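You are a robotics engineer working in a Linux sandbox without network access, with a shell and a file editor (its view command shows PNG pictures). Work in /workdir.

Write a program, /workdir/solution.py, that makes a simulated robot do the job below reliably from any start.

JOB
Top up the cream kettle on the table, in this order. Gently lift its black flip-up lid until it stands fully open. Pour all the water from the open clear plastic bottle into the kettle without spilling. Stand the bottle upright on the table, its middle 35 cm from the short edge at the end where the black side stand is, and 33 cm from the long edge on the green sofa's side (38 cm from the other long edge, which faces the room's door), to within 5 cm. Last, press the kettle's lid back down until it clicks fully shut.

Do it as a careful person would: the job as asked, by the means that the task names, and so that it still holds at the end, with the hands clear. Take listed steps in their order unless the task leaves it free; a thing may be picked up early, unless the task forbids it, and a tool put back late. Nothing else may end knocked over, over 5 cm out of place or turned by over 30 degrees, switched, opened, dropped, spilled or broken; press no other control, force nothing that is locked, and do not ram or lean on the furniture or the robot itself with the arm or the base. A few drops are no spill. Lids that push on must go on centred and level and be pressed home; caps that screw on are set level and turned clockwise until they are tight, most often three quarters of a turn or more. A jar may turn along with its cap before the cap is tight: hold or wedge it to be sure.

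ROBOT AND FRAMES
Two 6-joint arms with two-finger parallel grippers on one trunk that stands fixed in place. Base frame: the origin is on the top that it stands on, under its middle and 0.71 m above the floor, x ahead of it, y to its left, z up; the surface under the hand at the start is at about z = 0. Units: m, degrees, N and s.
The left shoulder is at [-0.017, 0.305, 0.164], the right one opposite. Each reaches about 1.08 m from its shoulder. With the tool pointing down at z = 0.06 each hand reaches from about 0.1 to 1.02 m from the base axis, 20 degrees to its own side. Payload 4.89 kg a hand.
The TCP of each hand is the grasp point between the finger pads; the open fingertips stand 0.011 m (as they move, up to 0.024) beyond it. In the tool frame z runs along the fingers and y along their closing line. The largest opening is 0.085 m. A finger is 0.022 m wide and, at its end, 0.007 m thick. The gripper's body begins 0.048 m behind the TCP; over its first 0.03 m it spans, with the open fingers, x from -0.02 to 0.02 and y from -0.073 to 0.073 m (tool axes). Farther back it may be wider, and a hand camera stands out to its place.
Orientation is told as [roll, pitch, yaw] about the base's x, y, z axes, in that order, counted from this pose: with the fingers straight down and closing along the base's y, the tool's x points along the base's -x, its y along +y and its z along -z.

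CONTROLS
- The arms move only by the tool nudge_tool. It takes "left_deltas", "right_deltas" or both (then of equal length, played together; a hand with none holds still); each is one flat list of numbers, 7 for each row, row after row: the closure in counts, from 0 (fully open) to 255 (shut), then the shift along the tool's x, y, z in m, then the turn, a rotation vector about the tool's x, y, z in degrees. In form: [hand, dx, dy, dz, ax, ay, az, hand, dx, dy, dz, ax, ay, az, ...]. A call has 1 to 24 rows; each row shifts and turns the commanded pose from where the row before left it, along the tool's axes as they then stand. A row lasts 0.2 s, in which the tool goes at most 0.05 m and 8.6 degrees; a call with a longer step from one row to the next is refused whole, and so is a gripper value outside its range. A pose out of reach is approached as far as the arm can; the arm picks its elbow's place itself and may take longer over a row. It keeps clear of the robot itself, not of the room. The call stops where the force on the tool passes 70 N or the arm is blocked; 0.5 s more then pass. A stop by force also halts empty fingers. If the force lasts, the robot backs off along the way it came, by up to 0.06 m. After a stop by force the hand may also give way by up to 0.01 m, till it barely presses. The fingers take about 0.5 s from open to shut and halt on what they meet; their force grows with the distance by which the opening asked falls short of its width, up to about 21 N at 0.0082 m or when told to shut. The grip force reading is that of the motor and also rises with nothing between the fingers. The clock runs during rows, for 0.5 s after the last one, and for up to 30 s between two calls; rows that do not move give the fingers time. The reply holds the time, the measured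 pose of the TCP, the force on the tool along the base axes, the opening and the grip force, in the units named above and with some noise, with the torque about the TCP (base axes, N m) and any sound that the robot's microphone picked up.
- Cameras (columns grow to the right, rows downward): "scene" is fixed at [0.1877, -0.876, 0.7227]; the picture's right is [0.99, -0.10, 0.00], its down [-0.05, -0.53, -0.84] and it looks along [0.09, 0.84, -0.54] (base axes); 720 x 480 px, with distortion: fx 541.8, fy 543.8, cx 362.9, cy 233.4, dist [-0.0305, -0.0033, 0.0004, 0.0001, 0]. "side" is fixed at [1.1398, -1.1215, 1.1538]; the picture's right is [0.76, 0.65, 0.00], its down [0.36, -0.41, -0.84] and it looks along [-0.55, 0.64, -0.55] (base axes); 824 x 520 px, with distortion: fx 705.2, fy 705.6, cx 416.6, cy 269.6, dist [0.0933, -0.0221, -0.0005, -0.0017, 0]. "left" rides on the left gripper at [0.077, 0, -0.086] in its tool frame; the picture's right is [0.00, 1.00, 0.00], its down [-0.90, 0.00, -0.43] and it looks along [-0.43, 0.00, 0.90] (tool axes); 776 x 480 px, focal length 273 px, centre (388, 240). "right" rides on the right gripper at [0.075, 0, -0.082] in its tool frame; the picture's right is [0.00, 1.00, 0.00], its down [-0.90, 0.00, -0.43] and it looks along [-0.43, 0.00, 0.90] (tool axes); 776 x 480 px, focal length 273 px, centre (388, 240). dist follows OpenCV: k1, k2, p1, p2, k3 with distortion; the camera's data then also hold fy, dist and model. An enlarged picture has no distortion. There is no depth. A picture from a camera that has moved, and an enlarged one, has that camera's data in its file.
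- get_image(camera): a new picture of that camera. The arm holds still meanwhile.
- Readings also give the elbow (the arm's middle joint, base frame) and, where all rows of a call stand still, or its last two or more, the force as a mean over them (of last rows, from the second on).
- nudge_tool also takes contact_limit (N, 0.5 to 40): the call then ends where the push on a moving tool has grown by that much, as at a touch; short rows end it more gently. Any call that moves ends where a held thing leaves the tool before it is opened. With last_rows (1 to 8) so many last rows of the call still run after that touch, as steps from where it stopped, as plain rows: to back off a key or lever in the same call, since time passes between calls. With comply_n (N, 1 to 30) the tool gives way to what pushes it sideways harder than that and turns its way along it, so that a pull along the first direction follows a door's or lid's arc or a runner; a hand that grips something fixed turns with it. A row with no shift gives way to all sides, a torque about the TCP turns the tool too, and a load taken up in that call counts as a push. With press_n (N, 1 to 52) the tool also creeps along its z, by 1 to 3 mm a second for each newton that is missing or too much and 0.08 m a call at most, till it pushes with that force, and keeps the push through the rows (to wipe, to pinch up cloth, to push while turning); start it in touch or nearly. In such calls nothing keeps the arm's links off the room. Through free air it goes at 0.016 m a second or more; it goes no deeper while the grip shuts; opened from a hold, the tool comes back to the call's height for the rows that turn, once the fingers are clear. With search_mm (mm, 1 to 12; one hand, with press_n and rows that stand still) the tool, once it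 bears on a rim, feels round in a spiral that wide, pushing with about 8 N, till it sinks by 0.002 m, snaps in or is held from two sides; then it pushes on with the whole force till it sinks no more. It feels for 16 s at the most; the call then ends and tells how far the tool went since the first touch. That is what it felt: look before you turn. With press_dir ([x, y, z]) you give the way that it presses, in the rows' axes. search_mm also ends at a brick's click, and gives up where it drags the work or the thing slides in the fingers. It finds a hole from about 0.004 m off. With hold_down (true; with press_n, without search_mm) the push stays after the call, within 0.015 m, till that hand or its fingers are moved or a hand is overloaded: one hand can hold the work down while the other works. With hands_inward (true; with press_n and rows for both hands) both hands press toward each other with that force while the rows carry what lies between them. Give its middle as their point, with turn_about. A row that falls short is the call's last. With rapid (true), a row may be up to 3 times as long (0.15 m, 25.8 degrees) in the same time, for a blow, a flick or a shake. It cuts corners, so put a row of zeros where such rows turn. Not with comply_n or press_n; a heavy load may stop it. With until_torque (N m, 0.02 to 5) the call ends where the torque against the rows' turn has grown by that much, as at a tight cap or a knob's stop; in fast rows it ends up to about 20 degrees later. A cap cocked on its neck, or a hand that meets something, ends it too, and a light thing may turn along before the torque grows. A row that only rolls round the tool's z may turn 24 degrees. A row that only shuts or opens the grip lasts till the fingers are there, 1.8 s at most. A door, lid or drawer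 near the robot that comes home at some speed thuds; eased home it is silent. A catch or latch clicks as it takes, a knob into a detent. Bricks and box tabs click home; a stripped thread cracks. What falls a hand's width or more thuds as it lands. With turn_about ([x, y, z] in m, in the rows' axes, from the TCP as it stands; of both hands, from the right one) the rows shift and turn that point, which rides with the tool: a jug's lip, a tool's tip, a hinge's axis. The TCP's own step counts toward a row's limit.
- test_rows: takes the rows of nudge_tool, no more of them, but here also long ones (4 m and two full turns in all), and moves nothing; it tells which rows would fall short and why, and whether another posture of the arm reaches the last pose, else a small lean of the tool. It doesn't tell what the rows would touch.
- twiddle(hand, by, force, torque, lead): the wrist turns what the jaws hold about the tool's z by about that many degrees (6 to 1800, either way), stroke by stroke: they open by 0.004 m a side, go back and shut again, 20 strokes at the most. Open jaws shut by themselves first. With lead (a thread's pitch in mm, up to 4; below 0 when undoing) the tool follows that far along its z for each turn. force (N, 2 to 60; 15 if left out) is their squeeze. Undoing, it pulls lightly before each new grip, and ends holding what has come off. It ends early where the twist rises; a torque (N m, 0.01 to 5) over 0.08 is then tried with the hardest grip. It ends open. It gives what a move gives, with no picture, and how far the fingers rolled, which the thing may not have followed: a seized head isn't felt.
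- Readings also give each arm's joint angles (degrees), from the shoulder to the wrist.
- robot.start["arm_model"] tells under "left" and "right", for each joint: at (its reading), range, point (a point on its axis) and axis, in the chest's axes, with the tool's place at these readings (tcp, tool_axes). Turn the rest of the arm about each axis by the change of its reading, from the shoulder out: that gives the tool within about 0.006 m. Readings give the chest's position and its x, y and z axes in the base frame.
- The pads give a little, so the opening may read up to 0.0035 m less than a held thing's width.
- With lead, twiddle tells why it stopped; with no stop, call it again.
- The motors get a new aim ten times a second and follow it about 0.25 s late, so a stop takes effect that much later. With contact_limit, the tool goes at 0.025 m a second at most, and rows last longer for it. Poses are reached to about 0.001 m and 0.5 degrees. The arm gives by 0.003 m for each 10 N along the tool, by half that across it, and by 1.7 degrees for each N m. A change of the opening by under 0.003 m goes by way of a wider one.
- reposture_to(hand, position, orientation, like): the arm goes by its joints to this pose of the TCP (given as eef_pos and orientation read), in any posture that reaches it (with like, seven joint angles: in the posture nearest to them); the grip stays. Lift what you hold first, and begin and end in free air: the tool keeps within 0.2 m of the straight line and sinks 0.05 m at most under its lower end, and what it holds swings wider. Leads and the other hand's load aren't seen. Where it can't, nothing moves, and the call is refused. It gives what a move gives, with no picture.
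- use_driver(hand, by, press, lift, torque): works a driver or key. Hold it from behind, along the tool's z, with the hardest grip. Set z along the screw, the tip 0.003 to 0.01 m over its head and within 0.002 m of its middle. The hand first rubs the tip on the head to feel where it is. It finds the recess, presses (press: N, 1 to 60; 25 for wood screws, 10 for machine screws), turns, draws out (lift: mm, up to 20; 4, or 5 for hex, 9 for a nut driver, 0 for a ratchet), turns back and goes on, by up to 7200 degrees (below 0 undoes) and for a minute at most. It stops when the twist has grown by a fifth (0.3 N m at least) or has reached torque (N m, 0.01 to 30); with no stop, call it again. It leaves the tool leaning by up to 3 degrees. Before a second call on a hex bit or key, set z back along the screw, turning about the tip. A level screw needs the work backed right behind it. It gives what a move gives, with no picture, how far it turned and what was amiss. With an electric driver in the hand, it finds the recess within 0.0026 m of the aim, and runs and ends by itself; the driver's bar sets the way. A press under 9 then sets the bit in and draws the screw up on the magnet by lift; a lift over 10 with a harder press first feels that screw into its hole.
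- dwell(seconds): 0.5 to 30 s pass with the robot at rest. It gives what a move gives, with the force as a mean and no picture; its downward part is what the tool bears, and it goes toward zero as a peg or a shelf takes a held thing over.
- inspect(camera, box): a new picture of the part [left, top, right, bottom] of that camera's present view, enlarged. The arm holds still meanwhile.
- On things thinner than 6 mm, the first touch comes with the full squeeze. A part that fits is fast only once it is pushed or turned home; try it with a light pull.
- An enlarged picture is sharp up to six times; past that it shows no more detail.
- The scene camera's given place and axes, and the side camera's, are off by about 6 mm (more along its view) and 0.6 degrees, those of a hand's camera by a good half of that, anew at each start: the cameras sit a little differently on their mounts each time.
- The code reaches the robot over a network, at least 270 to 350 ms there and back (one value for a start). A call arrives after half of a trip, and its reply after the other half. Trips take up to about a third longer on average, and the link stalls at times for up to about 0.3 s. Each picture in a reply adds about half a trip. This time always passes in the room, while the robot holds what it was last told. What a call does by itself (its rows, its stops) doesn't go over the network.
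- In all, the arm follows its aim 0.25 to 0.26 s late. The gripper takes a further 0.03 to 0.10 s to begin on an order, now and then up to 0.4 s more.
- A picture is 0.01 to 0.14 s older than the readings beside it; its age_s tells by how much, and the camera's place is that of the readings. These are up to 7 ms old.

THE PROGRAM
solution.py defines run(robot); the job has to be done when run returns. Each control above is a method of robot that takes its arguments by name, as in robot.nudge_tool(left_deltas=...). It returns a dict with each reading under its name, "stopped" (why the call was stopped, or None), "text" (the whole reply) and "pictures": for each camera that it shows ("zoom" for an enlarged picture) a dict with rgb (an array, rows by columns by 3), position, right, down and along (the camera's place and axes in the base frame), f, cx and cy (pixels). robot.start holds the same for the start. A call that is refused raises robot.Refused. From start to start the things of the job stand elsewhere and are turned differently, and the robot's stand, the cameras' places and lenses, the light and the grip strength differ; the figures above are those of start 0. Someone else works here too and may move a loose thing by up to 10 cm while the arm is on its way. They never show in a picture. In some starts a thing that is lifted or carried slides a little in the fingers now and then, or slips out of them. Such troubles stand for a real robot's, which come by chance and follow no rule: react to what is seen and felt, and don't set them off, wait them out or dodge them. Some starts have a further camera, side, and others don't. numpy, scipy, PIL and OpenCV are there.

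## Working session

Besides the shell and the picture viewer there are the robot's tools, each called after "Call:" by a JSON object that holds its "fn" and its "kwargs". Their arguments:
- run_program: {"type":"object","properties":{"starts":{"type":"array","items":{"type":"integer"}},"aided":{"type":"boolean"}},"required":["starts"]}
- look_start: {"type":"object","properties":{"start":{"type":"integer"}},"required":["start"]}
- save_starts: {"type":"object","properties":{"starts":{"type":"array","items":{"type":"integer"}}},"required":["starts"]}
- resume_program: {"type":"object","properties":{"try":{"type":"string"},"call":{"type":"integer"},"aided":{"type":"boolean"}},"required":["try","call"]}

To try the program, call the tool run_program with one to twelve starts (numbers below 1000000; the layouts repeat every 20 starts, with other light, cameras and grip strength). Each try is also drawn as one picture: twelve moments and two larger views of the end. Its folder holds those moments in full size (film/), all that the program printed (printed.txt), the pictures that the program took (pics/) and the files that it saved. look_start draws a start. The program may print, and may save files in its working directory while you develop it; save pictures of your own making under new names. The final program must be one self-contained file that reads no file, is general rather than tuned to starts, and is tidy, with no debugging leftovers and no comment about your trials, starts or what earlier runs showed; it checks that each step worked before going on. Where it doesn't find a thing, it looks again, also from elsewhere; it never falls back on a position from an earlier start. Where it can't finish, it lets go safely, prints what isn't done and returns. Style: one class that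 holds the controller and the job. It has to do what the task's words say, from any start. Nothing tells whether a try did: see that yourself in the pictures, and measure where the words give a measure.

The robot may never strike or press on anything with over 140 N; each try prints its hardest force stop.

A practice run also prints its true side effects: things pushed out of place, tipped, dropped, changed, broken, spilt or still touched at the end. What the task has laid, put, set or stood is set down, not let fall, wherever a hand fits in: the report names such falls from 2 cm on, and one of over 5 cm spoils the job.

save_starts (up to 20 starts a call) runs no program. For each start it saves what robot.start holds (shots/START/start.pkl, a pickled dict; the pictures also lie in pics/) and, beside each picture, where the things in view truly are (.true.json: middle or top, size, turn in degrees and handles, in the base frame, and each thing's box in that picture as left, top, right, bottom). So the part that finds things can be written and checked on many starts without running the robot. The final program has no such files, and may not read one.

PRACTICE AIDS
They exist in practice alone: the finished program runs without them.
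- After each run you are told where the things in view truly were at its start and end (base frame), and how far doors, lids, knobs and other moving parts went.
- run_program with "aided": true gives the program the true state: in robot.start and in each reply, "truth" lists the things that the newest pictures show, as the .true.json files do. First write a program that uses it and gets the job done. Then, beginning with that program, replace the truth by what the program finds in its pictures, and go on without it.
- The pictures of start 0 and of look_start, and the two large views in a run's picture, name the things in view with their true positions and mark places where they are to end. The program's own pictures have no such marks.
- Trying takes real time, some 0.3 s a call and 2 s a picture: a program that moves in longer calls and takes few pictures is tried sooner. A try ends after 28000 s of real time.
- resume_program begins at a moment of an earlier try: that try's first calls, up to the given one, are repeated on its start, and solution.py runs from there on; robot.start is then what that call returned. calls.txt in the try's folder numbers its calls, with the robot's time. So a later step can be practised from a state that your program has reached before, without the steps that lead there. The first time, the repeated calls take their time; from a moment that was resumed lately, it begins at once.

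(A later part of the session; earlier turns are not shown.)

```bash
cd /workdir && cat src/p3_class.py
```

```text
class KettleJob:
    """Drives the two arms, keeps what is known of the room, and does the job."""

    def __init__(self, robot):
        self.robot = robot
        self.state = robot.start
        self.fixed = [camera for camera in robot.start['pictures'] if camera not in OTHER]
        self.rng = np.random.default_rng(0)
        self.opening = dict.fromkeys(OTHER, FULL_OPENING)
        self.aim = {hand: self.pose(hand) for hand in OTHER}
        self.mount = dict.fromkeys(OTHER)
        self.load = dict.fromkeys(OTHER)
        self.table = self.kettle = self.bottle = self.taken_from = self.cannot_pour = None
        self.lid = self.tare = self.full_weight = 0.
        self.opened = self.poured = self.clicked = self.shut = self.cleared = False
        self.setbacks = 0

    # ---- Readings and moves

    def pose(self, hand):
        pose = shift(*self.state[hand + '_eef_pos'])
        pose[:3, :3] = Rotation.from_euler('xyz', self.state[hand + '_orientation'], degrees=True).as_matrix()
        return pose @ HAND_DOWN

    def joints(self, hand):
        return np.delete(self.state[hand + '_joint angles'], 2)

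    def width(self, hand):
        return self.state[hand + '_width']

    def nudge(self, hand, rows, **options):
        """Plays rows of shifts and turns with the present grip; tells whether the call was stopped."""
        closure = round(255 * (1 - self.opening[hand] / FULL_OPENING))
        flat = [float(value) for row in rows for value in (closure, *row)]
        self.state = self.robot.nudge_tool(**{hand + '_deltas': flat}, **options)
        self.clicked |= any('heard' in line and 'click' in line for line in self.state['text'].splitlines())
        return bool(self.state['stopped'])

    def grip(self, hand, opening):
        """Asks for this opening and gives the width that the fingers come to."""
        self.opening[hand] = opening
        self.nudge(hand, np.zeros((3, 6)))
        return self.width(hand)

    def glide(self, hand, poses, step=0.03, turn=6., touching=False, **options):
        """Leads the tool through the poses; tells whether it was stopped on the way.

        While it touches something the arm gives a little, so the way then starts at the last aim.
        """
        start = self.aim[hand] if touching else self.pose(hand)
        poses = np.concatenate([[start], np.reshape(poses, (-1, 4, 4))])
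        for rows in eased_rows(poses, step, turn):
            if self.nudge(hand, rows, **options):
                self.aim[hand] = self.pose(hand)
                return True
        self.aim[hand] = poses[-1]
        return False

    def move(self, hand, poses, **pace):
        """A glide through free air, which has to arrive."""
        require(not self.glide(hand, poses, **pace), f'the {hand} hand was stopped: {self.state["stopped"]}')
        require(np.linalg.norm((self.pose(hand) - self.aim[hand])[:3, 3]) < 0.015, f'the {hand} hand did not arrive')

    def weight(self, hand):
        """What the resting hand bears."""
        self.state = self.robot.dwell(seconds=1.5)
        return self.tare - self.state[hand + '_mean force'][2]

    # ---- Keeping clear

    def obstacles(self, laden=False):
        """Cylinders round the things that are known, by name; the bottle is none to the arm that carries it."""
        things = {'mast': [((-0.02, -0.015, 0.), (-0.02, -0.015, 0.1), 0.075),
                           ((-0.03, -0.015, 0.1), (-0.2, -0.015, 0.85), 0.022),
                           ((-0.16, -0.015, 0.76), (-0.16, -0.015, 0.95), 0.1)]}
        if self.table is not None:
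            table, kettle = standing(*self.table), standing(*self.kettle)
            lid = kettle @ lid_pose(self.lid)
            things['sundries'] = [(apply(table, (0., y, 0.04)), apply(table, (0.55, y, 0.04)), 0.1) for y in (-0.12, -0.26, 1.46)]
            things['kettle'] = [(apply(kettle, a), apply(kettle, b), radius) for a, b, radius in KETTLE_BULK]
            things['lid'] = [(apply(lid, a), apply(lid, b), radius) for a, b, radius in LID_BULK]
        if self.bottle is not None and not laden:
            bottle = resting(*self.bottle)
            things['bottle'] = [(apply(bottle, low * Z), apply(bottle, high * Z), radius) for low, high, radius in BOTTLE_BULK]
        return things

    def swing_range(self, hand, things):
        """How far the first joint can turn each way before the shoulder, which sticks out low, meets something."""
        limits = []
        for end in (JOINT_LOW[0], JOINT_HIGH[0]):
            angles = np.linspace(self.joints(hand)[0], end, 80)
            shoulder = (ARM_BASE + apply(spin(Z, angles), SHOULDER_END * Y)) * MIRROR[hand]
            gaps = np.min([cylinder_distance(shoulder, *cylinder) for name in ('kettle', 'lid', 'bottle')
                           for cylinder in things.get(name, ())] + [np.ones(80)], 0) - SHOULDER_RADIUS
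            blocked = np.flatnonzero((np.diff(gaps) < 0.) & (gaps[1:] < 0.007))
            limits.append(angles[blocked[0]] if len(blocked) else end)
        return limits[0] - 0.5, limits[1] + 0.5

    def clearance(self, hand, joints, touch=(), load=None, other=None, opening=FULL_OPENING):
        """The least gap round the arm for each row of joint angles; -1 where a row is out of reach.

        touch names what the hand itself may come near; other are postures of the other arm, if not its present one.
        """
        joints = np.asarray(joints)
        things = self.obstacles(laden=load is not None)
        low, high = self.swing_range(hand, things)
        valid = (joints[..., 0] >= low) & (joints[..., 0] <= high)
        far = OTHER[hand]
        far_centres, far_radii, _ = arm_balls(far, self.joints(far) if other is None else other, FULL_OPENING, self.load[far])
        far_radii = np.tile(far_radii, len(far_centres))
        found = []
        for chunk in np.array_split(joints[valid], valid.sum() * len(far_centres) // 1500 + 1):
            centres, radii, parts = arm_balls(hand, chunk, opening, load)
            among = lambda *names: np.isin(parts, names)
            gap = np.where(among('base', 'load'), 1., centres[..., 2])
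            for name, cylinders in things.items():
                checked = ~among('base', 'shoulder', 'hand') if name in touch else ~among('base', 'shoulder')
                for cylinder in cylinders:
                    gap = np.where(checked, np.minimum(gap, cylinder_distance(centres, *cylinder)), gap)
            to_other = cdist(centres.reshape(-1, 3), far_centres.reshape(-1, 3)) - far_radii - 0.02
            least = (np.minimum(gap, to_other.min(1).reshape(gap.shape)) - radii).min(1)
            for outer, inner in ((among('wrist 2', 'wrist 3', 'hand', 'load'), among('base', 'shoulder', 'upper')),
                                 (among('hand', 'load'), among('elbow', 'forearm', 'wrist 1'))):
                apart = np.linalg.norm(centres[:, outer, None] - centres[:, None, inner], axis=-1)
                least = np.minimum(least, (apart - radii[outer, None] - radii[inner]).min((1, 2)))
            _, _, wrist, across, *_ = arm_chain(chunk)
            ahead = np.sum((wrist - ARM_BASE) * np.cross(across, Z), -1)
            found.append(np.minimum(least, ahead - 0.07))
        gaps = np.full(valid.shape, -1.)
        gaps[valid] = np.concatenate(found)
        return gaps

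    def judge(self, hand, poses, **setting):
        """Joint angles and least gap for each row of poses; a row that the arm can't run smoothly gets -1."""
        joints = inverse(hand, poses)
        joints[~(np.abs(np.diff(joints, axis=-2)) < 70.).all((-1, -2))] = np.nan
        return joints, self.clearance(hand, joints, **setting).min(-1)

    def free_part(self, hand, poses, gap, **setting):
        """These poses up to the first that leaves less than the gap, and less than the very first one does."""
        gaps = self.clearance(hand, inverse(hand, poses), **setting)
        return poses[:1 + np.cumprod(gaps[1:] > np.clip(gaps[0] - 0.001, 0., gap)).sum()]

    def folded(self, hand):
        """The posture that keeps an arm high and out of the way without swinging its shoulder."""
        joints = self.joints(hand)
        return np.array([joints[0], *FOLDED, np.clip(joints[5], -160., 160.)])

    def travel(self, hand, goals):
        """Takes the hand to the first of these postures that it finds a way to; tells whether there was one.

        A held bottle stays clear of the table on the way, and its mouth above its foot.
        """
        def gaps(joints):
            least = self.clearance(hand, joints, load=self.load[hand])
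            if self.load[hand] is None:
                return least
            foot, mouth = apply(forward(hand, joints) @ self.load[hand], [0. * Z, BOTTLE_HEIGHT * Z])[..., 2].T
            return np.min([least, foot - BOTTLE_RADIUS, MARGIN + mouth - foot], 0)

        for goal in np.reshape(goals, (-1, 6))[:4]:
            if np.abs(goal - self.joints(hand)).max() < 1.:
                return True
            path = find_route(self.joints(hand), goal, JOINT_LOW, JOINT_HIGH, JOINT_WEIGHT, gaps, self.rng)
            if path is not None:
                self.move(hand, forward(hand, path[1:]), step=0.035, turn=7.5)
                return True
        return False

    def fold(self, hand):
        """Takes an arm out of the way: up, and if the other arm is there, also aside."""
        postures = self.folded(hand) + np.outer((0., -20., 20., -40.), np.eye(6)[0])
        require(self.travel(hand, postures), f'there is no free way to fold the {hand} arm')

    def back_off(self, hand, distance):
        """Opens the fingers and draws the hand back along them as far as there is room, rising if that gives more."""
        self.grip(hand, FULL_OPENING)
        along = np.linspace(0., distance, 13)
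        ways = [self.free_part(hand, shift(z=rise * along) @ self.pose(hand) @ shift(z=-along), 0.6 * MARGIN,
                               touch=('bottle', 'kettle', 'lid')) for rise in (0., 0.5, 1.2)]
        self.move(hand, max(ways, key=len), step=0.015)

    # ---- Choosing how to reach

    def effort(self, hand, joints):
        """How far these postures are from the arm's present one."""
        return np.nan_to_num(np.linalg.norm((joints - self.joints(hand)) * JOINT_WEIGHT, axis=-1), nan=1e3)

    def viewpoints(self, hand, target, other):
        """Postures from which the hand's camera sees a point past these postures of the other arm, the handiest first.

        After setbacks chance has a say, so that the next look is from elsewhere.
        """
        distance, slant, side, roll = combinations((0.3, 0.4, 0.52), (20., 35., 50., 65.), *[np.arange(0, 360, 30)] * 2)
        poses = (shift(*target) @ spin(Z, side) @ spin(Y, slant) @ shift(z=distance) @ HAND_DOWN @ spin(Z, roll)
                 @ spin(Y, 12.) @ shift(*-HAND_CAMERA))
        joints = inverse(hand, poses)
        gaps = self.clearance(hand, joints, other=other)
        sight = np.asarray(target) + np.linspace(0.2, 1., 12)[:, None, None] * (apply(poses, HAND_CAMERA) - target)
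        centres, radii, _ = arm_balls(OTHER[hand], other, FULL_OPENING)
        past = [(cdist(sight.reshape(-1, 3), arm) - radii).min(1).reshape(12, -1).min(0) for arm in centres]
        cost = (self.effort(hand, joints) + 0.5 * slant + 200 * distance - 1500 * np.minimum(gaps, 0.04)
                - 2500 * np.minimum(past, 0.07).mean(0) + self.rng.uniform(0., 60. * min(self.setbacks, 2), len(gaps)))
        return joints[[i for i in np.argsort(cost) if gaps[i] > MARGIN]]

    def plan_lid(self):
        """Ways to swing the lid by its knob, the best first: hand, leans at shut and at open, roll, and run-up."""
        angles = np.array([0., 0., 20., 40., 60., LID_OPEN, LID_OPEN])
        ways = []
        for way in product(OTHER, KNOB_LEANS, (0., 180.), (0.09, 0.05)):
            hand, leans, _, run_up = way
            poses = self.knob_pose(way, angles) @ shift(z=[-run_up, 0., 0., 0., 0., 0., -run_up])
            joints, gap = self.judge(hand, poses, touch=('lid', 'kettle'), other=self.folded(OTHER[hand]), opening=0.05)
            if gap > MARGIN / 2:
                effort = self.effort(hand, joints[-1 if self.lid > LID_OPEN / 2 else 0])
                ways.append((25 * KNOB_LEANS.index(leans) + 0.2 * effort - 4000 * min(gap, 0.035) - 3000 * run_up, way))
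        return [way for _, way in sorted(ways)]

    def plan_stand(self, hand, place, grasp):
        """Ways to take or leave the bottle at a place, the best first: cost and the hand's turn about the bottle."""
        fallen = len(place) > 2
        turns = np.zeros(1) if fallen else np.arange(0., 360., 7.5)
        tool = (resting(*place) @ spin(Z, turns) @ grasp)[:, None]
        other = self.folded(OTHER[hand])
        kept, self.bottle = self.bottle, place
        joints, empty = self.judge(hand, tool @ shift(z=[-0.12, -0.06, 0.]), touch=('bottle',), other=other)
        self.bottle = kept
        _, laden = self.judge(hand, shift(z=[0., CARRY_HEIGHT]) @ tool, load=np.linalg.inv(grasp), other=other)
        gaps = np.where(fallen | faces_inward(joints[:, -1]), np.minimum(empty, laden + 0.007), -1.)
        cost = 2000 * np.maximum(0.035 - gaps, 0.) + stiffness(joints).max(-1) + 0.1 * np.abs(turns - 180.)
        return [(cost[i], turns[i]) for i in np.argsort(cost) if gaps[i] > 0.5 * MARGIN]

    def plan_carry(self, hand, goal):
        """The upright bottle's poses on a free way to a goal, low where there is room; or None."""
        grasp = np.linalg.inv(self.load[hand])

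        def poses(states):
            return shift(*states.T[:3]) @ spin(Z, states.T[3])

        def gaps(states):
            joints = inverse(hand, poses(states) @ grasp)
            joints[1:][~(np.abs(np.diff(joints, axis=0)) < 20.).all(1)] = np.nan
            return self.clearance(hand, joints, load=self.load[hand])

        ends = [np.array([*pose[:2, 3], max(pose[2, 3], CARRY_HEIGHT), wrap(np.degrees(np.arctan2(pose[1, 0], pose[0, 0])), 0.)])
                for pose in (self.pose(hand) @ self.load[hand], goal)]
        low, high = (0.1, max(self.table[1] + 0.1, -0.7), CARRY_HEIGHT, 0.), (self.table[0] + 0.68, 0.5, 0.3, 360.)
        path = find_route(*ends, low, high, np.array([150., 150., 250., 0.4]), gaps, self.rng)
        return None if path is None else poses(path)

    def pour_poses(self, heading, twist, tilt):
        """The bottle's poses in a pour along a heading, over the part of the kettle's mouth that the lid leaves free."""
        return standing(*apply(standing(*self.kettle), -0.003 * X)[:2], heading) @ pouring(tilt, twist)

    def plan_pour(self, hand, grasp):
        """Ways to pour with a grasp, the best first: cost and the bottle's pose at each degree of tilt.

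        Heading and twist may change by a notch from one tilt to the next; the heading only before water runs.
        """
        notches = np.arange(0., 360., 15.)
        setting = dict(load=np.linalg.inv(grasp), other=self.folded(OTHER[hand]), opening=2 * BOTTLE_RADIUS)
        joints = inverse(hand, self.pour_poses(notches[:, None, None], notches[:, None], POUR[:, 0]) @ grasp)
        gaps = self.clearance(hand, joints, **setting)
        cost = 1500 * np.maximum(0.018 - gaps, 0.) + 0.3 * stiffness(joints) + 3 * np.cos(np.radians(notches[:, None])) ** 2
        cost[gaps < 0.55 * MARGIN] = np.inf
        total, choices = np.where(faces_inward(joints[:, :, 0]), cost[..., 0], np.inf), []
        if self.load[hand] is not None:
            total = total + 0.25 * self.effort(hand, joints[:, :, 0])
        for level in range(1, len(POUR)):
            steps = [(a, b) for a in (0, -1, 1) for b in (0, -1, 1) if a == 0 or POUR[level, 0] <= DRY_TILT]
            totals = []
            for step in steps:
                jump = np.abs(np.roll(joints[:, :, level - 1], step, (0, 1)) - joints[:, :, level]).max(-1)
                totals.append(np.roll(total, step, (0, 1)) + 5 * np.abs(step).sum() + np.where(jump < 60., 0.05 * jump, np.inf))
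            total = np.min(totals, 0) + cost[..., level]
            choices.append(np.array(steps)[np.argmin(totals, 0)])
        ways, tilts = [], np.arange(LAST_TILT + 1)
        for end in np.argsort(total, None)[:12]:
            if np.isfinite(total.flat[end]):
                cells = [np.array(np.unravel_index(end, total.shape))]
                for choice in reversed(choices):
                    cells.insert(0, cells[0] - choice[tuple(cells[0] % len(notches))])
                poses = self.pour_poses(*(np.interp(tilts, POUR[:, 0], 15. * angles) for angles in np.transpose(cells)), tilts)
                if self.judge(hand, poses @ grasp, **setting)[1] > 0.45 * MARGIN:
                    ways.append((total.flat[end], poses))
        return ways

    def choose_grasp(self, places, pours=None):
        """The best hand and slope that serve at all these places, and for pouring if its costs are given; or None."""
        ways = []
        for hand in OTHER:
            for slope in GRASP_SLOPES:
                if pours is None or (hand, slope) in pours:
                    stands = [self.plan_stand(hand, place, bottle_grasp(slope)) for place in places]
                    if all(stands):
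                        cost = sum(way[0][0] for way in stands) + (pours[hand, slope] if pours else 0.)
                        ways.append((cost + slope, hand, slope))
        return min(ways)[1:] if ways else None

    def goals(self):
        """The place where the bottle is to stand, then places just beside it, for when the kettle leaves no room there."""
        beside = apply(spin(Z, (-45., -90., 0., 45., -135.)), 0.025 * X)
        return list(apply(standing(*self.table), GOAL_ON_TABLE + np.vstack([np.zeros(3), beside]))[:, :2])

    def spare_places(self):
        """Places on the table where the bottle could change hands, those between the arms first."""
        places = np.transpose(combinations((0.42, 0.34, 0.5), (-0.1, 0., -0.2, 0.1, -0.3, 0.2, -0.4)))
        return [place for place in sorted(places, key=lambda place: abs(place[1] + 0.08) + abs(place[0] - 0.42))
                if np.linalg.norm(place - self.kettle[:2]) > 0.22 and place[0] < self.table[0] + 0.63]
```

```bash
cd /workdir && cat src/p4_look.py src/p5_job.py
```

```text
    # ---- Looking

    def picture(self, camera):
        return self.robot.get_image(camera=camera)['pictures'][camera]

    def view(self, camera, screened=True):
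        """A new picture made ready for matching: a hand's camera at its true place, and what the arms hide left out."""
        view = prepared(self.picture(camera), 0.5 if camera in OTHER else 3.)
        if camera in OTHER:
            if self.mount[camera] is None and self.width(camera) > FULL_OPENING - 0.001:
                self.mount[camera] = mount_error(view, self.pose(camera))
            if self.mount[camera] is not None:
                view['position'] += self.mount[camera] @ view['axes']
        for hand in OTHER if screened else ():
            centres, radii, _ = arm_balls(hand, self.joints(hand), self.width(hand), self.load[hand])
            hide(view, centres[0], radii)
        return view

    def turn_wrist(self, hand, lean, turn):
        """Points the hand forward by lean and sideways by turn, as far as there is room; the arm stays where it is."""
        start = self.pose(hand) @ shift(z=-TOOL)
        goal = spin(Z, turn) @ spin(Y, lean) @ HAND_DOWN
        change = Rotation.from_matrix(start[:3, :3].T @ goal[:3, :3]).as_rotvec(degrees=True)
        poses = start @ spin(unit(change), np.linspace(0., np.linalg.norm(change), 16)) @ shift(z=TOOL)
        high = np.cumprod(poses[:, 2, 3] >= min(poses[0, 2, 3], 0.36)).sum()
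        self.move(hand, self.free_part(hand, poses[:high], MARGIN))

    def survey(self):
        """Finds the table, the kettle and the bottle: with the hands' cameras, which are the more exact, else with all.

        Only the wrists turn for it, as a shoulder could hit what is not yet found.
        """
        latest = [self.view(hand) for hand in OTHER]
        for lean, turn in ((32., 0.), (0., 60.), (-25., 0.), (0., -60.), (15., 0.)):
            for hand in OTHER:
                self.turn_wrist(hand, lean, turn)
            earlier, latest = latest, [self.view(hand) for hand in OTHER]
            if self.see_all(earlier + latest) or self.see_all(earlier + latest + [self.view(name) for name in self.fixed]):
                return
        raise RuntimeError('the table, the kettle and the bottle were not all found')

    def see_all(self, views):
        """Looks for the table, and all over it for the kettle and the bottle; tells whether all three are there."""
        table, table_score = fit_table(views)
        top = table[:2] + 0.025, table[:2] + TABLE_OUTLINE.max(0) - 0.025
        kettle, kettle_score = fit_kettle(views, top, 0.0015, (*np.mean(top, 0), 0., self.lid))
        bottle, bottle_score = self.sight_bottle(views, top, 0.0015)
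        seen = min(table_score - 0.08, kettle_score - 0.03, bottle_score + 0.03) > SEEN
        if seen:
            self.table, self.bottle = table, bottle
            self.note_kettle(kettle)
        return seen

    def note_kettle(self, found):
        """Takes a fit over; a lid that looks nearly open or nearly shut is taken to be at that stop."""
        self.kettle = found[:3]
        self.lid = LID_OPEN if found[3] > LID_OPEN - 8. else 0. if found[3] < 4. else found[3]

    def sight_kettle(self, hand, reach):
        """The kettle's place, turn and lid angle as a hand's camera sees them round its last place, and their score."""
        region = self.kettle[:2] - reach, self.kettle[:2] + reach
        return fit_kettle([self.view(hand)], region, 0.0008, (*self.kettle, self.lid))

    def see_kettle(self, hand, reach=0.02):
        """Looks for the kettle round its last place; tells whether it is there."""
        found, score = self.sight_kettle(hand, reach)
        if score > SEEN:
            self.note_kettle(found)
        return score > SEEN

    def watch_kettle(self, hand):
        """Makes sure that the kettle is not seen to have moved; tells whether it is seen in its place.

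        A glimpse does for that, if nothing round about looks more like it.
        """
        found, score = self.sight_kettle(hand, 0.12)
        stays = np.linalg.norm(found[:2] - self.kettle[:2]) < 0.012 and found[3] > 0.7 * LID_OPEN
        require(stays or score < SEEN, 'the kettle or its lid has been moved')
        return stays and score > 0.6 * SEEN

    def sight_bottle(self, views, region, slack):
        """The bottle's place in a region and its score. Once handled it may lie on its side: then the place has a heading."""
        found = fit_bottle(views, region, slack)
        if self.taken_from is not None and found[1] < 1.3 * SEEN:
            found = max(found, fit_fallen(views, region, slack), key=lambda fit: fit[1])
        return found

    def see_bottle(self, hand, reach=0.02):
        """Looks for the bottle round its last place; tells whether it is there."""
        place, score = self.sight_bottle([self.view(hand)], (self.bottle[:2] - reach, self.bottle[:2] + reach), 0.0008)
        if score > SEEN:
            self.bottle = place
        return score > SEEN

    def see_load(self, hand):
        """Looks how the bottle sits in the fingers; tells whether it still does."""
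        view = self.view(hand, screened=False)
        view['screen'][GRIPPER_ROW:] = 0.
        load, score = fit_load(view, self.pose(hand), self.load[hand])
        held = abs(self.width(hand) - GRIPPED_WIDTH) < 0.008 and score > 0.6 * SEEN
        if held:
            self.load[hand] = load
        return held

    def search(self, see, target, reach):
        """Looks for a thing round a point: from where the hands are, then from other sides, then all over the table."""
        hands = sorted(OTHER, key=lambda hand: np.linalg.norm(self.pose(hand)[:3, 3] - target))
        if any(see(hand, reach) for hand in hands):
            return
        for hand in 2 * hands:
            self.fold(OTHER[hand])
            if self.travel(hand, self.viewpoints(hand, target, self.joints(OTHER[hand]))) and see(hand, reach):
                return
        for hand in hands:
            self.fold(hand)
        self.survey()

    def find_kettle(self):
        self.search(self.see_kettle, (*self.kettle[:2], RIM_HEIGHT), 0.13)

    def find_bottle(self):
        self.search(self.see_bottle, (*self.bottle[:2], BOTTLE_HEIGHT / 2), 0.2)

    # ---- The lid

    def knob_pose(self, way, angle):
        _, leans, roll, _ = way
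        return standing(*self.kettle) @ knob_grasp(angle, np.interp(angle, (0., LID_OPEN), leans), roll)

    def has_knob(self, hand):
        return abs(self.width(hand) - KNOB_WIDTH) < 0.0025

    def take_knob(self):
        """Pinches the lid's knob, looking at it again at each stage of the approach; gives the way that it took."""
        for way in self.plan_lid()[:3]:
            hand = way[0]
            self.fold(OTHER[hand])
            if self.travel(hand, inverse(hand, self.knob_pose(way, self.lid) @ shift(z=-way[3]))):
                break
        else:
            raise RuntimeError('neither hand has a free way to the lid')
        for back, opening, leeway in ((0.035, FULL_OPENING, 0.02), (0., 0.05, 0.008)):
            expected = self.knob_pose(way, self.lid)
            require(self.see_kettle(hand) and near(self.knob_pose(way, self.lid), expected, leeway), 'the knob is not where it was')
            self.opening[hand] = opening
            self.move(hand, self.knob_pose(way, self.lid) @ shift(z=-back), step=0.012)
        self.move(hand, self.aim[hand])
        self.grip(hand, KNOB_WIDTH - 0.0035)
        require(self.has_knob(hand), 'the fingers missed the knob')
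        return way

    def swing_lid(self, way, angles):
        """Leads the pinched knob through these angles, giving way to what pushes across its arc."""
        hand, give, at = way[0], np.zeros(3), self.lid
        for angle in angles:
            path = self.knob_pose(way, np.linspace(at, angle, 8)[1:])
            stopped = self.glide(hand, shift(*give) @ path, step=0.004, turn=3., touching=True)
            require(not stopped and self.has_knob(hand), 'the knob left the fingers')
            at, self.lid = angle, float(np.clip(angle, 0., LID_OPEN))
            force = np.array(self.state[hand + '_force'])
            require(np.linalg.norm(force) < 25., 'the lid does not follow')
            along = unit((self.knob_pose(way, angle + 1.) - path[-1])[:3, 3])
            give = np.clip(give + 0.0002 * (force - (force @ along) * along), -0.006, 0.006)

    def open_lid(self):
        """Lifts the lid by its knob up to its stop, and sees that it stays there."""
        way = self.take_knob()
        self.swing_lid(way, [angle for angle in (8., 22., 36., 50., 64., 76., LID_OPEN + 2.) if angle > self.lid])
        self.back_off(way[0], 0.07)
        require(self.see_kettle(way[0]) and self.lid == LID_OPEN, 'the lid does not stand open')
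        self.opened = True

    def shut_lid(self):
        """Leads the lid down by its knob, presses it home with the fingertips, and sees that it stays shut."""
        way = self.take_knob()
        hand, self.clicked = way[0], False
        self.swing_lid(way, [angle for angle in (68., 54., 40., 26., 12., 4., -1.) if angle < self.lid])
        self.grip(hand, 0.05)
        pinch = self.knob_pose(way, 0.)
        self.move(hand, shift(z=0.03) @ pinch, step=0.012)
        self.grip(hand, 0.)
        touched = self.glide(hand, shift(z=0.008) @ pinch, step=0.001, contact_limit=8.)
        home = touched and self.pose(hand)[2, 3] - pinch[2, 3] < 0.018
        self.move(hand, shift(z=way[3]) @ pinch, step=0.015)
        self.grip(hand, FULL_OPENING)
        require((self.clicked or home) and self.see_kettle(hand) and self.lid == 0., 'the lid did not click shut')
        self.shut = True

    # ---- The bottle

    def take_bottle(self, hand, slope):
        """Comes down before the bottle, grips it and lifts it, looking at it again at each stage of the approach."""
        self.fold(OTHER[hand])
        for _, turn in self.plan_stand(hand, self.bottle, bottle_grasp(slope))[:4]:
            grasp = spin(Z, turn) @ bottle_grasp(slope)
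            above = shift(z=np.linspace(0., 0.16, 9)) @ resting(*self.bottle) @ grasp @ shift(z=-0.12)
            if self.travel(hand, inverse(hand, self.free_part(hand, above, 0.6 * MARGIN)[-1])):
                break
        else:
            raise RuntimeError(f'the {hand} hand has no free way to the bottle')
        for back, step in ((0.12, 0.02), (0.06, 0.012), (0., 0.012)):
            expected = resting(*self.bottle) @ grasp
            require(self.see_bottle(hand) and near(resting(*self.bottle) @ grasp, expected, 0.012), 'the bottle is not where it was')
            self.move(hand, resting(*self.bottle) @ grasp @ shift(z=-back), step=step)
        self.move(hand, self.aim[hand])
        self.tare -= self.weight(hand)
        self.grip(hand, 2 * BOTTLE_RADIUS + 0.008)
        require(abs(self.grip(hand, 0.) - GRIPPED_WIDTH) < 0.008, 'the fingers missed the bottle')
        self.load[hand], self.taken_from, self.bottle = np.linalg.inv(bottle_grasp(slope)), self.bottle[:2], None
        self.move(hand, shift(z=CARRY_HEIGHT) @ self.aim[hand], step=0.008)
        require(self.see_load(hand), 'the bottle did not come up with the hand')

    def fetch_bottle(self, choose):
        """Takes the bottle with the hand and slope that choose gives for its place; gives that hand.

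        If there is none, the bottle is first moved to a spare place for which there is one.
        """
        if not choose(self.bottle):
            places = [place for place in self.spare_places() if choose(place) and self.choose_grasp([self.bottle, place])]
            require(places, 'neither hand can take the bottle where it has to go')
            hand, slope = self.choose_grasp([self.bottle, places[0]])
            self.take_bottle(hand, slope)
            self.stand_bottle(hand, places)
        way = choose(self.bottle)
        require(way, 'neither hand can take the bottle')
        self.take_bottle(*way)
        return way[0]

    def hold_upright(self, hand):
        """Turns the held bottle upright over a free place, unless it is upright already."""
        if (self.pose(hand) @ self.load[hand])[2, 2] < 0.9:
            grasp = np.linalg.inv(self.load[hand])
            poses = [shift(z=0.09) @ standing(*place, turn) @ grasp for place in [self.taken_from, *self.spare_places()[:8]]
                     for _, turn in self.plan_stand(hand, place, grasp)[:1]]
            require(poses and self.travel(hand, inverse(hand, np.array(poses))), 'there is no free way to turn the bottle upright')

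    def lead(self, hand, poses, **pace):
        """Leads the held bottle through these poses, allowing for how it sits in the fingers now."""
        require(self.see_load(hand), 'the bottle has slipped')
        tool = poses @ np.linalg.inv(self.load[hand])
        require(self.judge(hand, tool, load=self.load[hand], opening=2 * BOTTLE_RADIUS)[1] > 0.,
                'the bottle has slid so that its way is no longer free')
        self.move(hand, tool, **pace)

    def carry(self, hand, poses, watcher=None):
        """Carries the upright bottle through these poses, with a look at it, and at the kettle if watched, every so often."""
        for leg in np.array_split(poses, len(poses) // 22 + 1):
            if watcher:
                self.watch_kettle(watcher)
            self.lead(hand, leg, step=0.022, turn=5.)

    def stand_bottle(self, hand, places):
        """Carries the held bottle to the first of these places that it has a way to, sets it down and sees it stand."""
        self.hold_upright(hand)
        poses = (standing(*place, turn) for place in places
                 for _, turn in self.plan_stand(hand, place, np.linalg.inv(self.load[hand]))[:3])
        for pose in poses:
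            path = self.plan_carry(hand, pose)
            if path is not None:
                break
        else:
            raise RuntimeError('there is no free way to set the bottle down')
        self.carry(hand, path)
        self.lead(hand, shift(z=[CARRY_HEIGHT, 0.014]) @ pose, step=0.006, turn=3.)
        self.release(hand)
        require(self.see_bottle(hand) and len(self.bottle) == 2, 'the bottle is not seen to stand where it was set down')

    def release(self, hand):
        """Lowers what is in the fingers till it meets the table, eases them off it and draws them away."""
        if self.width(hand) > MOUTH_RADIUS:
            depth = (self.pose(hand) @ self.load[hand])[2, 3] + 0.02
            poses = self.free_part(hand, shift(z=np.linspace(0., -depth, 20)) @ self.pose(hand), 0., load=self.load[hand])
            require(self.glide(hand, poses[-1], step=0.0012, contact_limit=2.5), 'the bottle did not meet the table')
        self.bottle, self.load[hand] = (self.pose(hand) @ self.load[hand])[:2, 3], None
        self.grip(hand, 2 * BOTTLE_RADIUS + 0.006)
        self.back_off(hand, 0.12)

    def pour(self, hand):
        """Empties the held bottle into the kettle while the other hand's camera watches, and brings it upright again."""
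        watcher = OTHER[hand]
        self.hold_upright(hand)
        for _, poses in self.plan_pour(hand, np.linalg.inv(self.load[hand]))[:4]:
            path = self.plan_carry(hand, poses[0])
            if path is not None:
                break
        else:
            self.cannot_pour = hand
            raise RuntimeError(f'the {hand} hand has no free way to pour')
        postures = inverse(hand, np.concatenate([path[::6], poses[::15], poses[-1:]]) @ np.linalg.inv(self.load[hand]))
        self.travel(watcher, self.viewpoints(watcher, (*self.kettle[:2], RIM_HEIGHT), postures))
        self.carry(hand, path, watcher)
        require(self.watch_kettle(watcher) or self.watch_kettle(hand), 'the kettle is not seen beside the bottle')
        require(np.linalg.inv(self.load[hand])[2, 3] < GRASP_HEIGHT + 0.03, 'the bottle has slid too far down to pour')
        self.full_weight, tilt = max(self.full_weight, self.weight(hand)), 0
        try:
            for further in (30, DRY_TILT, 75, 85, 95, 105, LAST_TILT):
                if tilt == DRY_TILT:
                    self.watch_kettle(watcher)
                turn = 3. if tilt < DRY_TILT else 1.2
                self.lead(hand, poses[tilt:further + 1], step=0.005 * turn, turn=turn)
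                tilt = further
                weight = self.weight(hand) if tilt > DRY_TILT else None
            for _ in range(4):
                before, weight = weight, self.weight(hand)
                if weight > before - 0.15:
                    break
            self.see_load(hand)
        finally:
            self.move(hand, poses[tilt::-1] @ np.linalg.inv(self.load[hand]), step=0.02, turn=4.)
        require(self.weight(hand) < max(self.full_weight - 0.4, 0.5), 'the bottle has not become lighter')
        self.poured = True
        self.fold(watcher)

    def empty_bottle(self):
        """Takes the bottle, pours it out and stands it down, at its goal if the same hand can reach that."""
        pours = {(hand, slope): ways[0][0] for hand in OTHER for slope in GRASP_SLOPES
                 if (ways := self.plan_pour(hand, bottle_grasp(slope)))}
        pours = {way: cost for way, cost in pours.items() if way[0] != self.cannot_pour} or pours
        goal = self.goals()[0]
        hand = self.fetch_bottle(lambda place: self.choose_grasp([place, goal], pours) or self.choose_grasp([place], pours))
        self.pour(hand)
        self.stand_bottle(hand, [*self.goals(), *self.spare_places(), self.taken_from])

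    def place_bottle(self):
        """Takes the empty bottle from where it stands to its goal."""
        goals = [goal for goal in self.goals() if self.choose_grasp([goal])]
        require(goals, 'neither hand can reach the place for the bottle')
        self.stand_bottle(self.fetch_bottle(lambda place: self.choose_grasp([place, goals[0]])), goals)

    # ---- The job

    def clear_hands(self):
        """Takes both arms out of the way and has a last look at the bottle."""
        for hand in OTHER:
            self.fold(hand)
        self.find_bottle()
        for hand in OTHER:
            self.fold(hand)
        self.cleared = True

    def let_go(self):
        """Sets down the bottle if a hand still holds it, and takes the fingers off whatever they are at."""
        for hand in OTHER:
            if self.load[hand] is not None and self.see_load(hand):
                self.fold(OTHER[hand])
                self.stand_bottle(hand, self.goals() * self.poured + [self.taken_from, *self.spare_places()])
            elif self.load[hand] is not None:
                self.release(hand)
            elif self.opening[hand] < FULL_OPENING or self.clearance(hand, [self.joints(hand)])[0] < 2 * MARGIN:
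                self.back_off(hand, 0.08)

    def recover(self):
        """After a setback: lets go and finds the things anew."""
        self.let_go()
        if self.table is not None:
            self.find_kettle()
            self.find_bottle()

    def steps_left(self):
        """The steps that are not done, in their order, as words and method."""
        placed = self.poured and self.bottle is not None and near(resting(*self.bottle), standing(*self.goals()[0]), 0.035)
        steps = [(self.table is not None, 'find the things', self.survey),
                 (self.poured or self.opened and self.lid == LID_OPEN, 'open the lid', self.open_lid),
                 (self.poured, 'pour the water', self.empty_bottle),
                 (placed, 'stand the bottle at its place', self.place_bottle),
                 (self.shut, 'press the lid shut', self.shut_lid),
                 (self.shut and placed and self.cleared, 'take the hands away', self.clear_hands)]
        return [step[1:] for step in steps if not step[0]]

    def attempt(self, action):
        """Runs an action; tells whether it went through without a setback."""
        try:
            action()
        except (RuntimeError, self.robot.Refused) as trouble:
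            print(f'Setback: {trouble}.')
            self.setbacks, self.cleared = self.setbacks + 1, False
            return False
        return True

    def run(self):
        """Does the first step that is left, again and again; after a setback it first recovers."""
        calm = True
        for _ in range(30):
            if self.setbacks > 8 or calm and not self.steps_left():
                break
            calm = self.attempt(self.steps_left()[0][1] if calm else self.recover)
        if self.steps_left():
            self.attempt(self.let_go)
            print('Not done: ' + '; '.join(words for words, _ in self.steps_left()) + '.')
        else:
            print('Done: the water is in the kettle, the bottle stands at its place and the lid is shut.')


def run(robot):
    KettleJob(robot).run()
```

```bash
cd /workdir && cat src/dev_fault.py src/dev_plan.py src/dev_log.py; ls runs; ls runs/011* | head -30
```

```text
class Faulty(Dev):
    F=(); closure=None
    def fault(s,name):
        if name in s.F: s.F.remove(name); print('FAULT',name,s.state['time_s']); return True
    def off(s,d): a=s.frng.uniform(0,6.28); return d*np.array([np.cos(a),np.sin(a)])
    def survey(s):
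        first=s.table is None; super().survey()
        if first:
            i=int(np.argmin(np.linalg.norm(np.array(LAY)-[*s.kettle[:2],*s.bottle],axis=1))); s.F=list(FAULTS.get(i,())); s.frng=np.random.default_rng(i+SALT); print('layout',i,s.F)
            if s.fault('k1'): s.kettle=s.kettle+[*s.off(.07),20.]
    def empty_bottle(s):
        if s.fault('b1'): s.bottle=s.bottle+s.off(.09)
        if s.fault('k2'): s.kettle=s.kettle+[*s.off(.035),0.]
        super().empty_bottle()
    def shut_lid(s):
        if s.fault('k3'): s.kettle=s.kettle+[*s.off(.08),-15.]
        super().shut_lid()
    def nudge(s,hand,rows,**o):
        if s.closure is None: return super().nudge(hand,rows,**o)
        k,s.closure=s.closure,None; real=s.robot
        class R:
            def nudge_tool(_,**a):
                f=a[hand+'_deltas']
                for i in range(k,min(k+2,len(rows))): f[7*i]=20
                return real.nudge_tool(**a)
        s.robot=R()
        try: return super().nudge(hand,rows,**o)
        finally: s.robot=real
    def carry(s,hand,poses,watcher=None):
        if not s.poured and s.fault('slipfull'): s.closure=3
        if s.poured and s.fault('slipempty'): s.closure=5
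        if s.poured and s.fault('topple'):
            n=int(len(poses)*s.frng.uniform(.55,.8)); super().carry(hand,poses[:n]); P=s.pose(hand)@s.load[hand]
            low=shift(z=.015-P[2,3])@P; G=np.linalg.inv(s.load[hand]); s.move(hand,low@G,step=.01)
            s.move(hand,low@shift(x=.032)@spin(Y,np.linspace(0,28,5))@shift(x=-.032)@G,step=.01,turn=3.); s.closure=0; s.nudge(hand,np.zeros((2,6))); s.grip(hand,FULL_OPENING); s.grip(hand,0.)
            require(False,'dev toppled')
        super().carry(hand,poses,watcher)
    def stand_bottle(s,hand,places):
        if s.poured and s.fault('misplace'): places=[places[0]+[.09,.02]]+list(places)
        super().stand_bottle(hand,places)
def run(robot):
    j=Faulty(robot)
    try: j.run()
    except Exception: traceback.print_exc(file=TR); builtins.print(traceback.format_exc()[-300:])
    say('END',j.state['time_s'],round(time.process_time()),'goal',j.table is not None and j.goals()[0]); pickle.dump(j.log,open('log.pkl','wb'))
SALT=0
FAULTS={1:['k1','topple'],2:['b1','slipempty'],4:['slipfull','k3'],5:['k2','misplace'],9:['b1','topple'],10:['k2','slipempty']}


import pickle, traceback, builtins, time
TR=open('trace.txt','w'); np.set_printoptions(precision=4,suppress=True,linewidth=200)
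def say(*a): builtins.print(*a,file=TR,flush=True)
def print(*a): say('PRINT',*a); builtins.print(*a)
def _wrap(name):
    f=globals()[name]
    def g(*a,**k):
        r=f(*a,**k)
        if name=='fit_load': L=r[0]; say('   ',name,(L[:3,3]*1e3).round(1),round(np.degrees(np.arctan2(-L[2,2],L[0,2])),1),round(r[1],2))
        elif name=='mount_error': say('   ',name,r)
        elif name=='find_route': say('   ',name,None if r is None else len(r))
        else: say('   ',name,r[0],round(r[1],2))
        return r
    globals()[name]=g
for _n in('fit_load','fit_kettle','fit_bottle','fit_fallen','fit_table','mount_error','find_route'): _wrap(_n)
class Dev(KettleJob):
    log=[]; T={}
    def upd(s):
        t=s.state.get('truth') or []
        s.T.update({u['name']:u for u in t})
    def picture(s,cam): return s.held
    def picture2(s,cam):
        r=s.robot.get_image(camera=cam); s.T.update({u['name']:u for u in r.get('truth') or []}); return r['pictures'][cam]
    def view(s,cam,screened=True):
        s.upd(); p=s.held=s.picture2(cam); q=dict(p); q['png']=cv2.imencode('.png',q.pop('rgb'))[1]
        import sys; tag=sys._getframe(1).f_code.co_name
        s.log.append(dict(tag=tag,cam=cam,pic=q,T=dict(s.T),state={k:v for k,v in s.state.items() if k not in('pictures','text','truth')},load=dict(s.load),known=(s.table,s.kettle,s.lid,s.bottle),mount=dict(s.mount)))
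        say('  pic',len(s.log)-1,cam,tag); return super().view(cam,screened)
    def nudge(s,hand,rows,**o):
        r=super().nudge(hand,rows,**o); s.upd(); T=s.T; b=T.get('water bottle',{})
        say(' ',s.state['time_s'],hand[0],len(rows),(s.state['stopped'] or '')[:150],s.state[hand+'_eef_pos'],s.state[hand+'_force'],s.state[hand+'_width'],*(('lid',T.get('kettle lid',{}).get('now'),'k',T.get('kettle',{}).get('centre'),'b',b.get('centre'),b.get('tilt')) if T else()),[l for l in s.state['text'].splitlines() if not l.startswith(('left','right','chest','time_s','stopped','head','hardest'))] or '')
        return r
    def weight(s,h): w=super().weight(h); say('    weight',round(w,2)); return w
    def attempt(s,action):
        def g():
            try: action()
            except RuntimeError: say(''.join(traceback.format_exc().splitlines(True)[-9:])); raise
        say('STEP',action.__name__,s.state['time_s'],round(time.process_time())); return super().attempt(g)
    def choose_grasp(s,*a): r=super().choose_grasp(*a); say('    choose_grasp',a[0],r); return r
def run(robot):
    j=Dev(robot)
    try: j.run()
    except Exception: traceback.print_exc(file=TR); builtins.print(traceback.format_exc()[-300:])
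    say('END',j.state['time_s'],round(time.process_time()),'goal',j.table is not None and j.goals()[0]); pickle.dump(j.log,open('log.pkl','wb'))
002_start1
003_start1
004_start1
005_start0
005_start2
005_start3
005_start4
005_start5
005_start6
006_start27
006_start28
006_start29
006_start30
006_start31
006_start32
006_start33
006_start34
006_start35
006_start36
006_start37
006_start38
007_start43
007_start48
008_start43
008_start48
009_start40
009_start41
009_start42
009_start44
009_start45
009_start46
009_start47
009_start49
009_start50
009_start51
009_start52
009_start53
010_start54
010_start55
010_start56
010_start57
010_start58
010_start59
010_start60
010_start66
011_start61
011_start62
011_start64
011_start65
011_start69
011_start70
runs/011_start61:
calls.txt
film
film.png
log.pkl
pics
printed.txt
solution.py
trace.txt

runs/011_start62:
calls.txt
film
film.png
log.pkl
pics
printed.txt
solution.py
trace.txt

runs/011_start64:
calls.txt
film
film.png
log.pkl
pics
printed.txt
solution.py
trace.txt
```

```bash
cd /workdir && for d in runs/011_*; do echo == $d; grep -n -i "leant\|PRINT\|fit_fallen\|STEP\|heard" $d/trace.txt | cut -c1-220 | head -50; done
```

```text
== runs/011_start61
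1:STEP survey 0.0 1
13:PRINT layout 1 ['k1', 'topple']
14:PRINT FAULT k1 7.1
15:STEP open_lid 7.1 22
32:PRINT Setback: the knob is not where it was.
33:STEP recover 35.9 25
38:STEP open_lid 35.9 27
60:STEP empty_bottle 78.5 33
136:PRINT FAULT topple 205.3
141:  215.5 r 13  [0.1784, -0.3582, 0.1112] [7.9, -12.2, 6.3] 0.0584 ['the right upper arm leant on something, up to 16 N']
143:    s.move(hand,low@shift(x=.032)@spin(Y,np.linspace(0,28,5))@shift(x=-.032)@G,step=.01,turn=3.); s.closure=0; s.nudge(hand,np.zeros((2,6))); s.grip(hand,FULL_OPENING); s.grip(hand,0.)
152:PRINT Setback: the right hand did not arrive.
153:STEP recover 215.5 57
159:  220.3 r 8  [0.1908, -0.3884, 0.1164] [4.3, 21.8, 3.7] 0.0584 ['the right upper arm leant on something, up to 15 N']
175:STEP shut_lid 235.1 64
194:  282.5 l 5  [0.2445, -0.0836, 0.2367] [3.2, 5.2, 4.8] 0.0237 ['heard: click']
204:STEP clear_hands 299.8 71
209:PRINT Done: the water is in the kettle, the bottle stands at its place and the lid is shut.
== runs/011_start62
1:STEP survey 0.0 1
13:PRINT layout 2 ['b1', 'slipempty']
14:STEP open_lid 6.9 22
38:STEP empty_bottle 70.0 28
39:PRINT FAULT b1 70.0
58:PRINT Setback: the bottle is not where it was.
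59:STEP recover 85.9 34
64:STEP empty_bottle 85.9 36
140:PRINT FAULT slipempty 216.7
143:  220.9 r 8  [0.2013, -0.1058, 0.1625] [-0.8, 1.4, 5.9] 0.0468 ['heard: thud']
147:    self.lead(hand, leg, step=0.022, turn=5.)
156:PRINT Setback: the bottle has slipped.
157:STEP recover 220.9 60
168:    fit_fallen [  0.2388   0.0106 239.625 ] 0.18
171:    fit_fallen [  0.3363  -0.0324 335.75  ] 0.29
172:STEP place_bottle 231.2 67
186:    fit_fallen [  0.3343  -0.0259 334.625 ] 0.43
190:    fit_fallen [  0.3343  -0.0257 334.625 ] 0.45
194:    fit_fallen [  0.3338  -0.0254 334.625 ] 0.51
222:STEP shut_lid 302.2 77
241:  342.3 l 5  [0.1026, 0.1191, 0.2348] [2.9, 3.9, 6.5] 0.0237 ['heard: click']
250:STEP clear_hands 358.1 83
255:    fit_fallen [ 0.0512 -0.3094 98.    ] 0.18
256:PRINT Done: the water is in the kettle, the bottle stands at its place and the lid is shut.
== runs/011_start64
1:STEP survey 0.0 1
13:PRINT layout 4 ['slipfull', 'k3']
14:STEP open_lid 7.0 22
38:STEP empty_bottle 68.8 28
64:PRINT FAULT slipfull 117.6
99:PRINT Setback: the bottle has slid so that its way is no longer free.
100:STEP recover 151.3 52
128:STEP empty_bottle 182.8 61
224:STEP shut_lid 345.3 92
225:PRINT FAULT k3 345.3
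240:PRINT Setback: the knob is not where it was.
241:STEP recover 350.3 95
246:STEP shut_lid 350.3 96
263:  390.5 r 5  [0.1869, -0.0227, 0.2369] [-0.3, 2.3, 4.6] 0.0235 ['heard: click']
272:STEP clear_hands 406.6 103
277:    fit_fallen [  0.3017  -0.1968 191.375 ] 0.2
278:PRINT Done: the water is in the kettle, the bottle stands at its place and the lid is shut.
== runs/011_start65
1:STEP survey 0.0 1
13:PRINT layout 5 ['k2', 'misplace']
14:STEP open_lid 7.3 21
38:STEP empty_bottle 68.9 27
39:PRINT FAULT k2 68.9
77:PRINT Setback: the kettle or its lid has been moved.
78:STEP recover 112.4 37
100:STEP empty_bottle 137.8 42
173:PRINT FAULT misplace 266.7
190:STEP place_bottle 288.3 68
230:STEP shut_lid 334.8 73
249:  375.9 l 5  [0.2323, -0.135, 0.2359] [0.2, 1.7, 2.4] 0.0234 ['heard: click']
259:STEP clear_hands 393.4 79
264:    fit_fallen [  0.1724  -0.4558 160.75  ] 0.17
265:PRINT Done: the water is in the kettle, the bottle stands at its place and the lid is shut.
== runs/011_start69
1:STEP survey 0.0 1
13:PRINT layout 9 ['b1', 'topple']
14:STEP open_lid 7.1 22
38:STEP empty_bottle 69.1 28
39:PRINT FAULT b1 69.1
58:PRINT Setback: the bottle is not where it was.
59:STEP recover 86.6 34
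64:STEP empty_bottle 86.6 37
143:PRINT FAULT topple 218.4
168:PRINT Setback: dev toppled.
169:STEP recover 250.4 77
195:STEP shut_lid 278.0 85
212:  318.3 r 5  [0.2127, -0.0427, 0.2368] [2.9, -0.3, 7.4] 0.0237 ['heard: click']
221:STEP clear_hands 334.1 90
228:PRINT Done: the water is in the kettle, the bottle stands at its place and the lid is shut.
== runs/011_start70
1:STEP survey 0.0 1
13:PRINT layout 10 ['k2', 'slipempty']
14:STEP open_lid 7.2 21
38:STEP empty_bottle 69.0 27
39:PRINT FAULT k2 69.0
77:PRINT Setback: the kettle or its lid has been moved.
78:STEP recover 113.2 38
101:STEP empty_bottle 139.9 44
175:PRINT FAULT slipempty 267.5
178:  272.0 r 9  [0.2383, -0.2155, 0.168] [-2.0, 3.0, 20.9] 0.0429 ['heard: thud']
182:    self.lead(hand, leg, step=0.022, turn=5.)
191:PRINT Setback: the bottle has slipped.
192:STEP recover 272.0 71
203:STEP place_bottle 283.3 74
244:STEP shut_lid 333.3 80
263:  375.4 l 5  [0.2163, 0.0378, 0.2371] [3.0, 3.7, 5.1] 0.0236 ['heard: click']
272:STEP clear_hands 391.7 86
277:PRINT Done: the water is in the kettle, the bottle stands at its place and the lid is shut.
```

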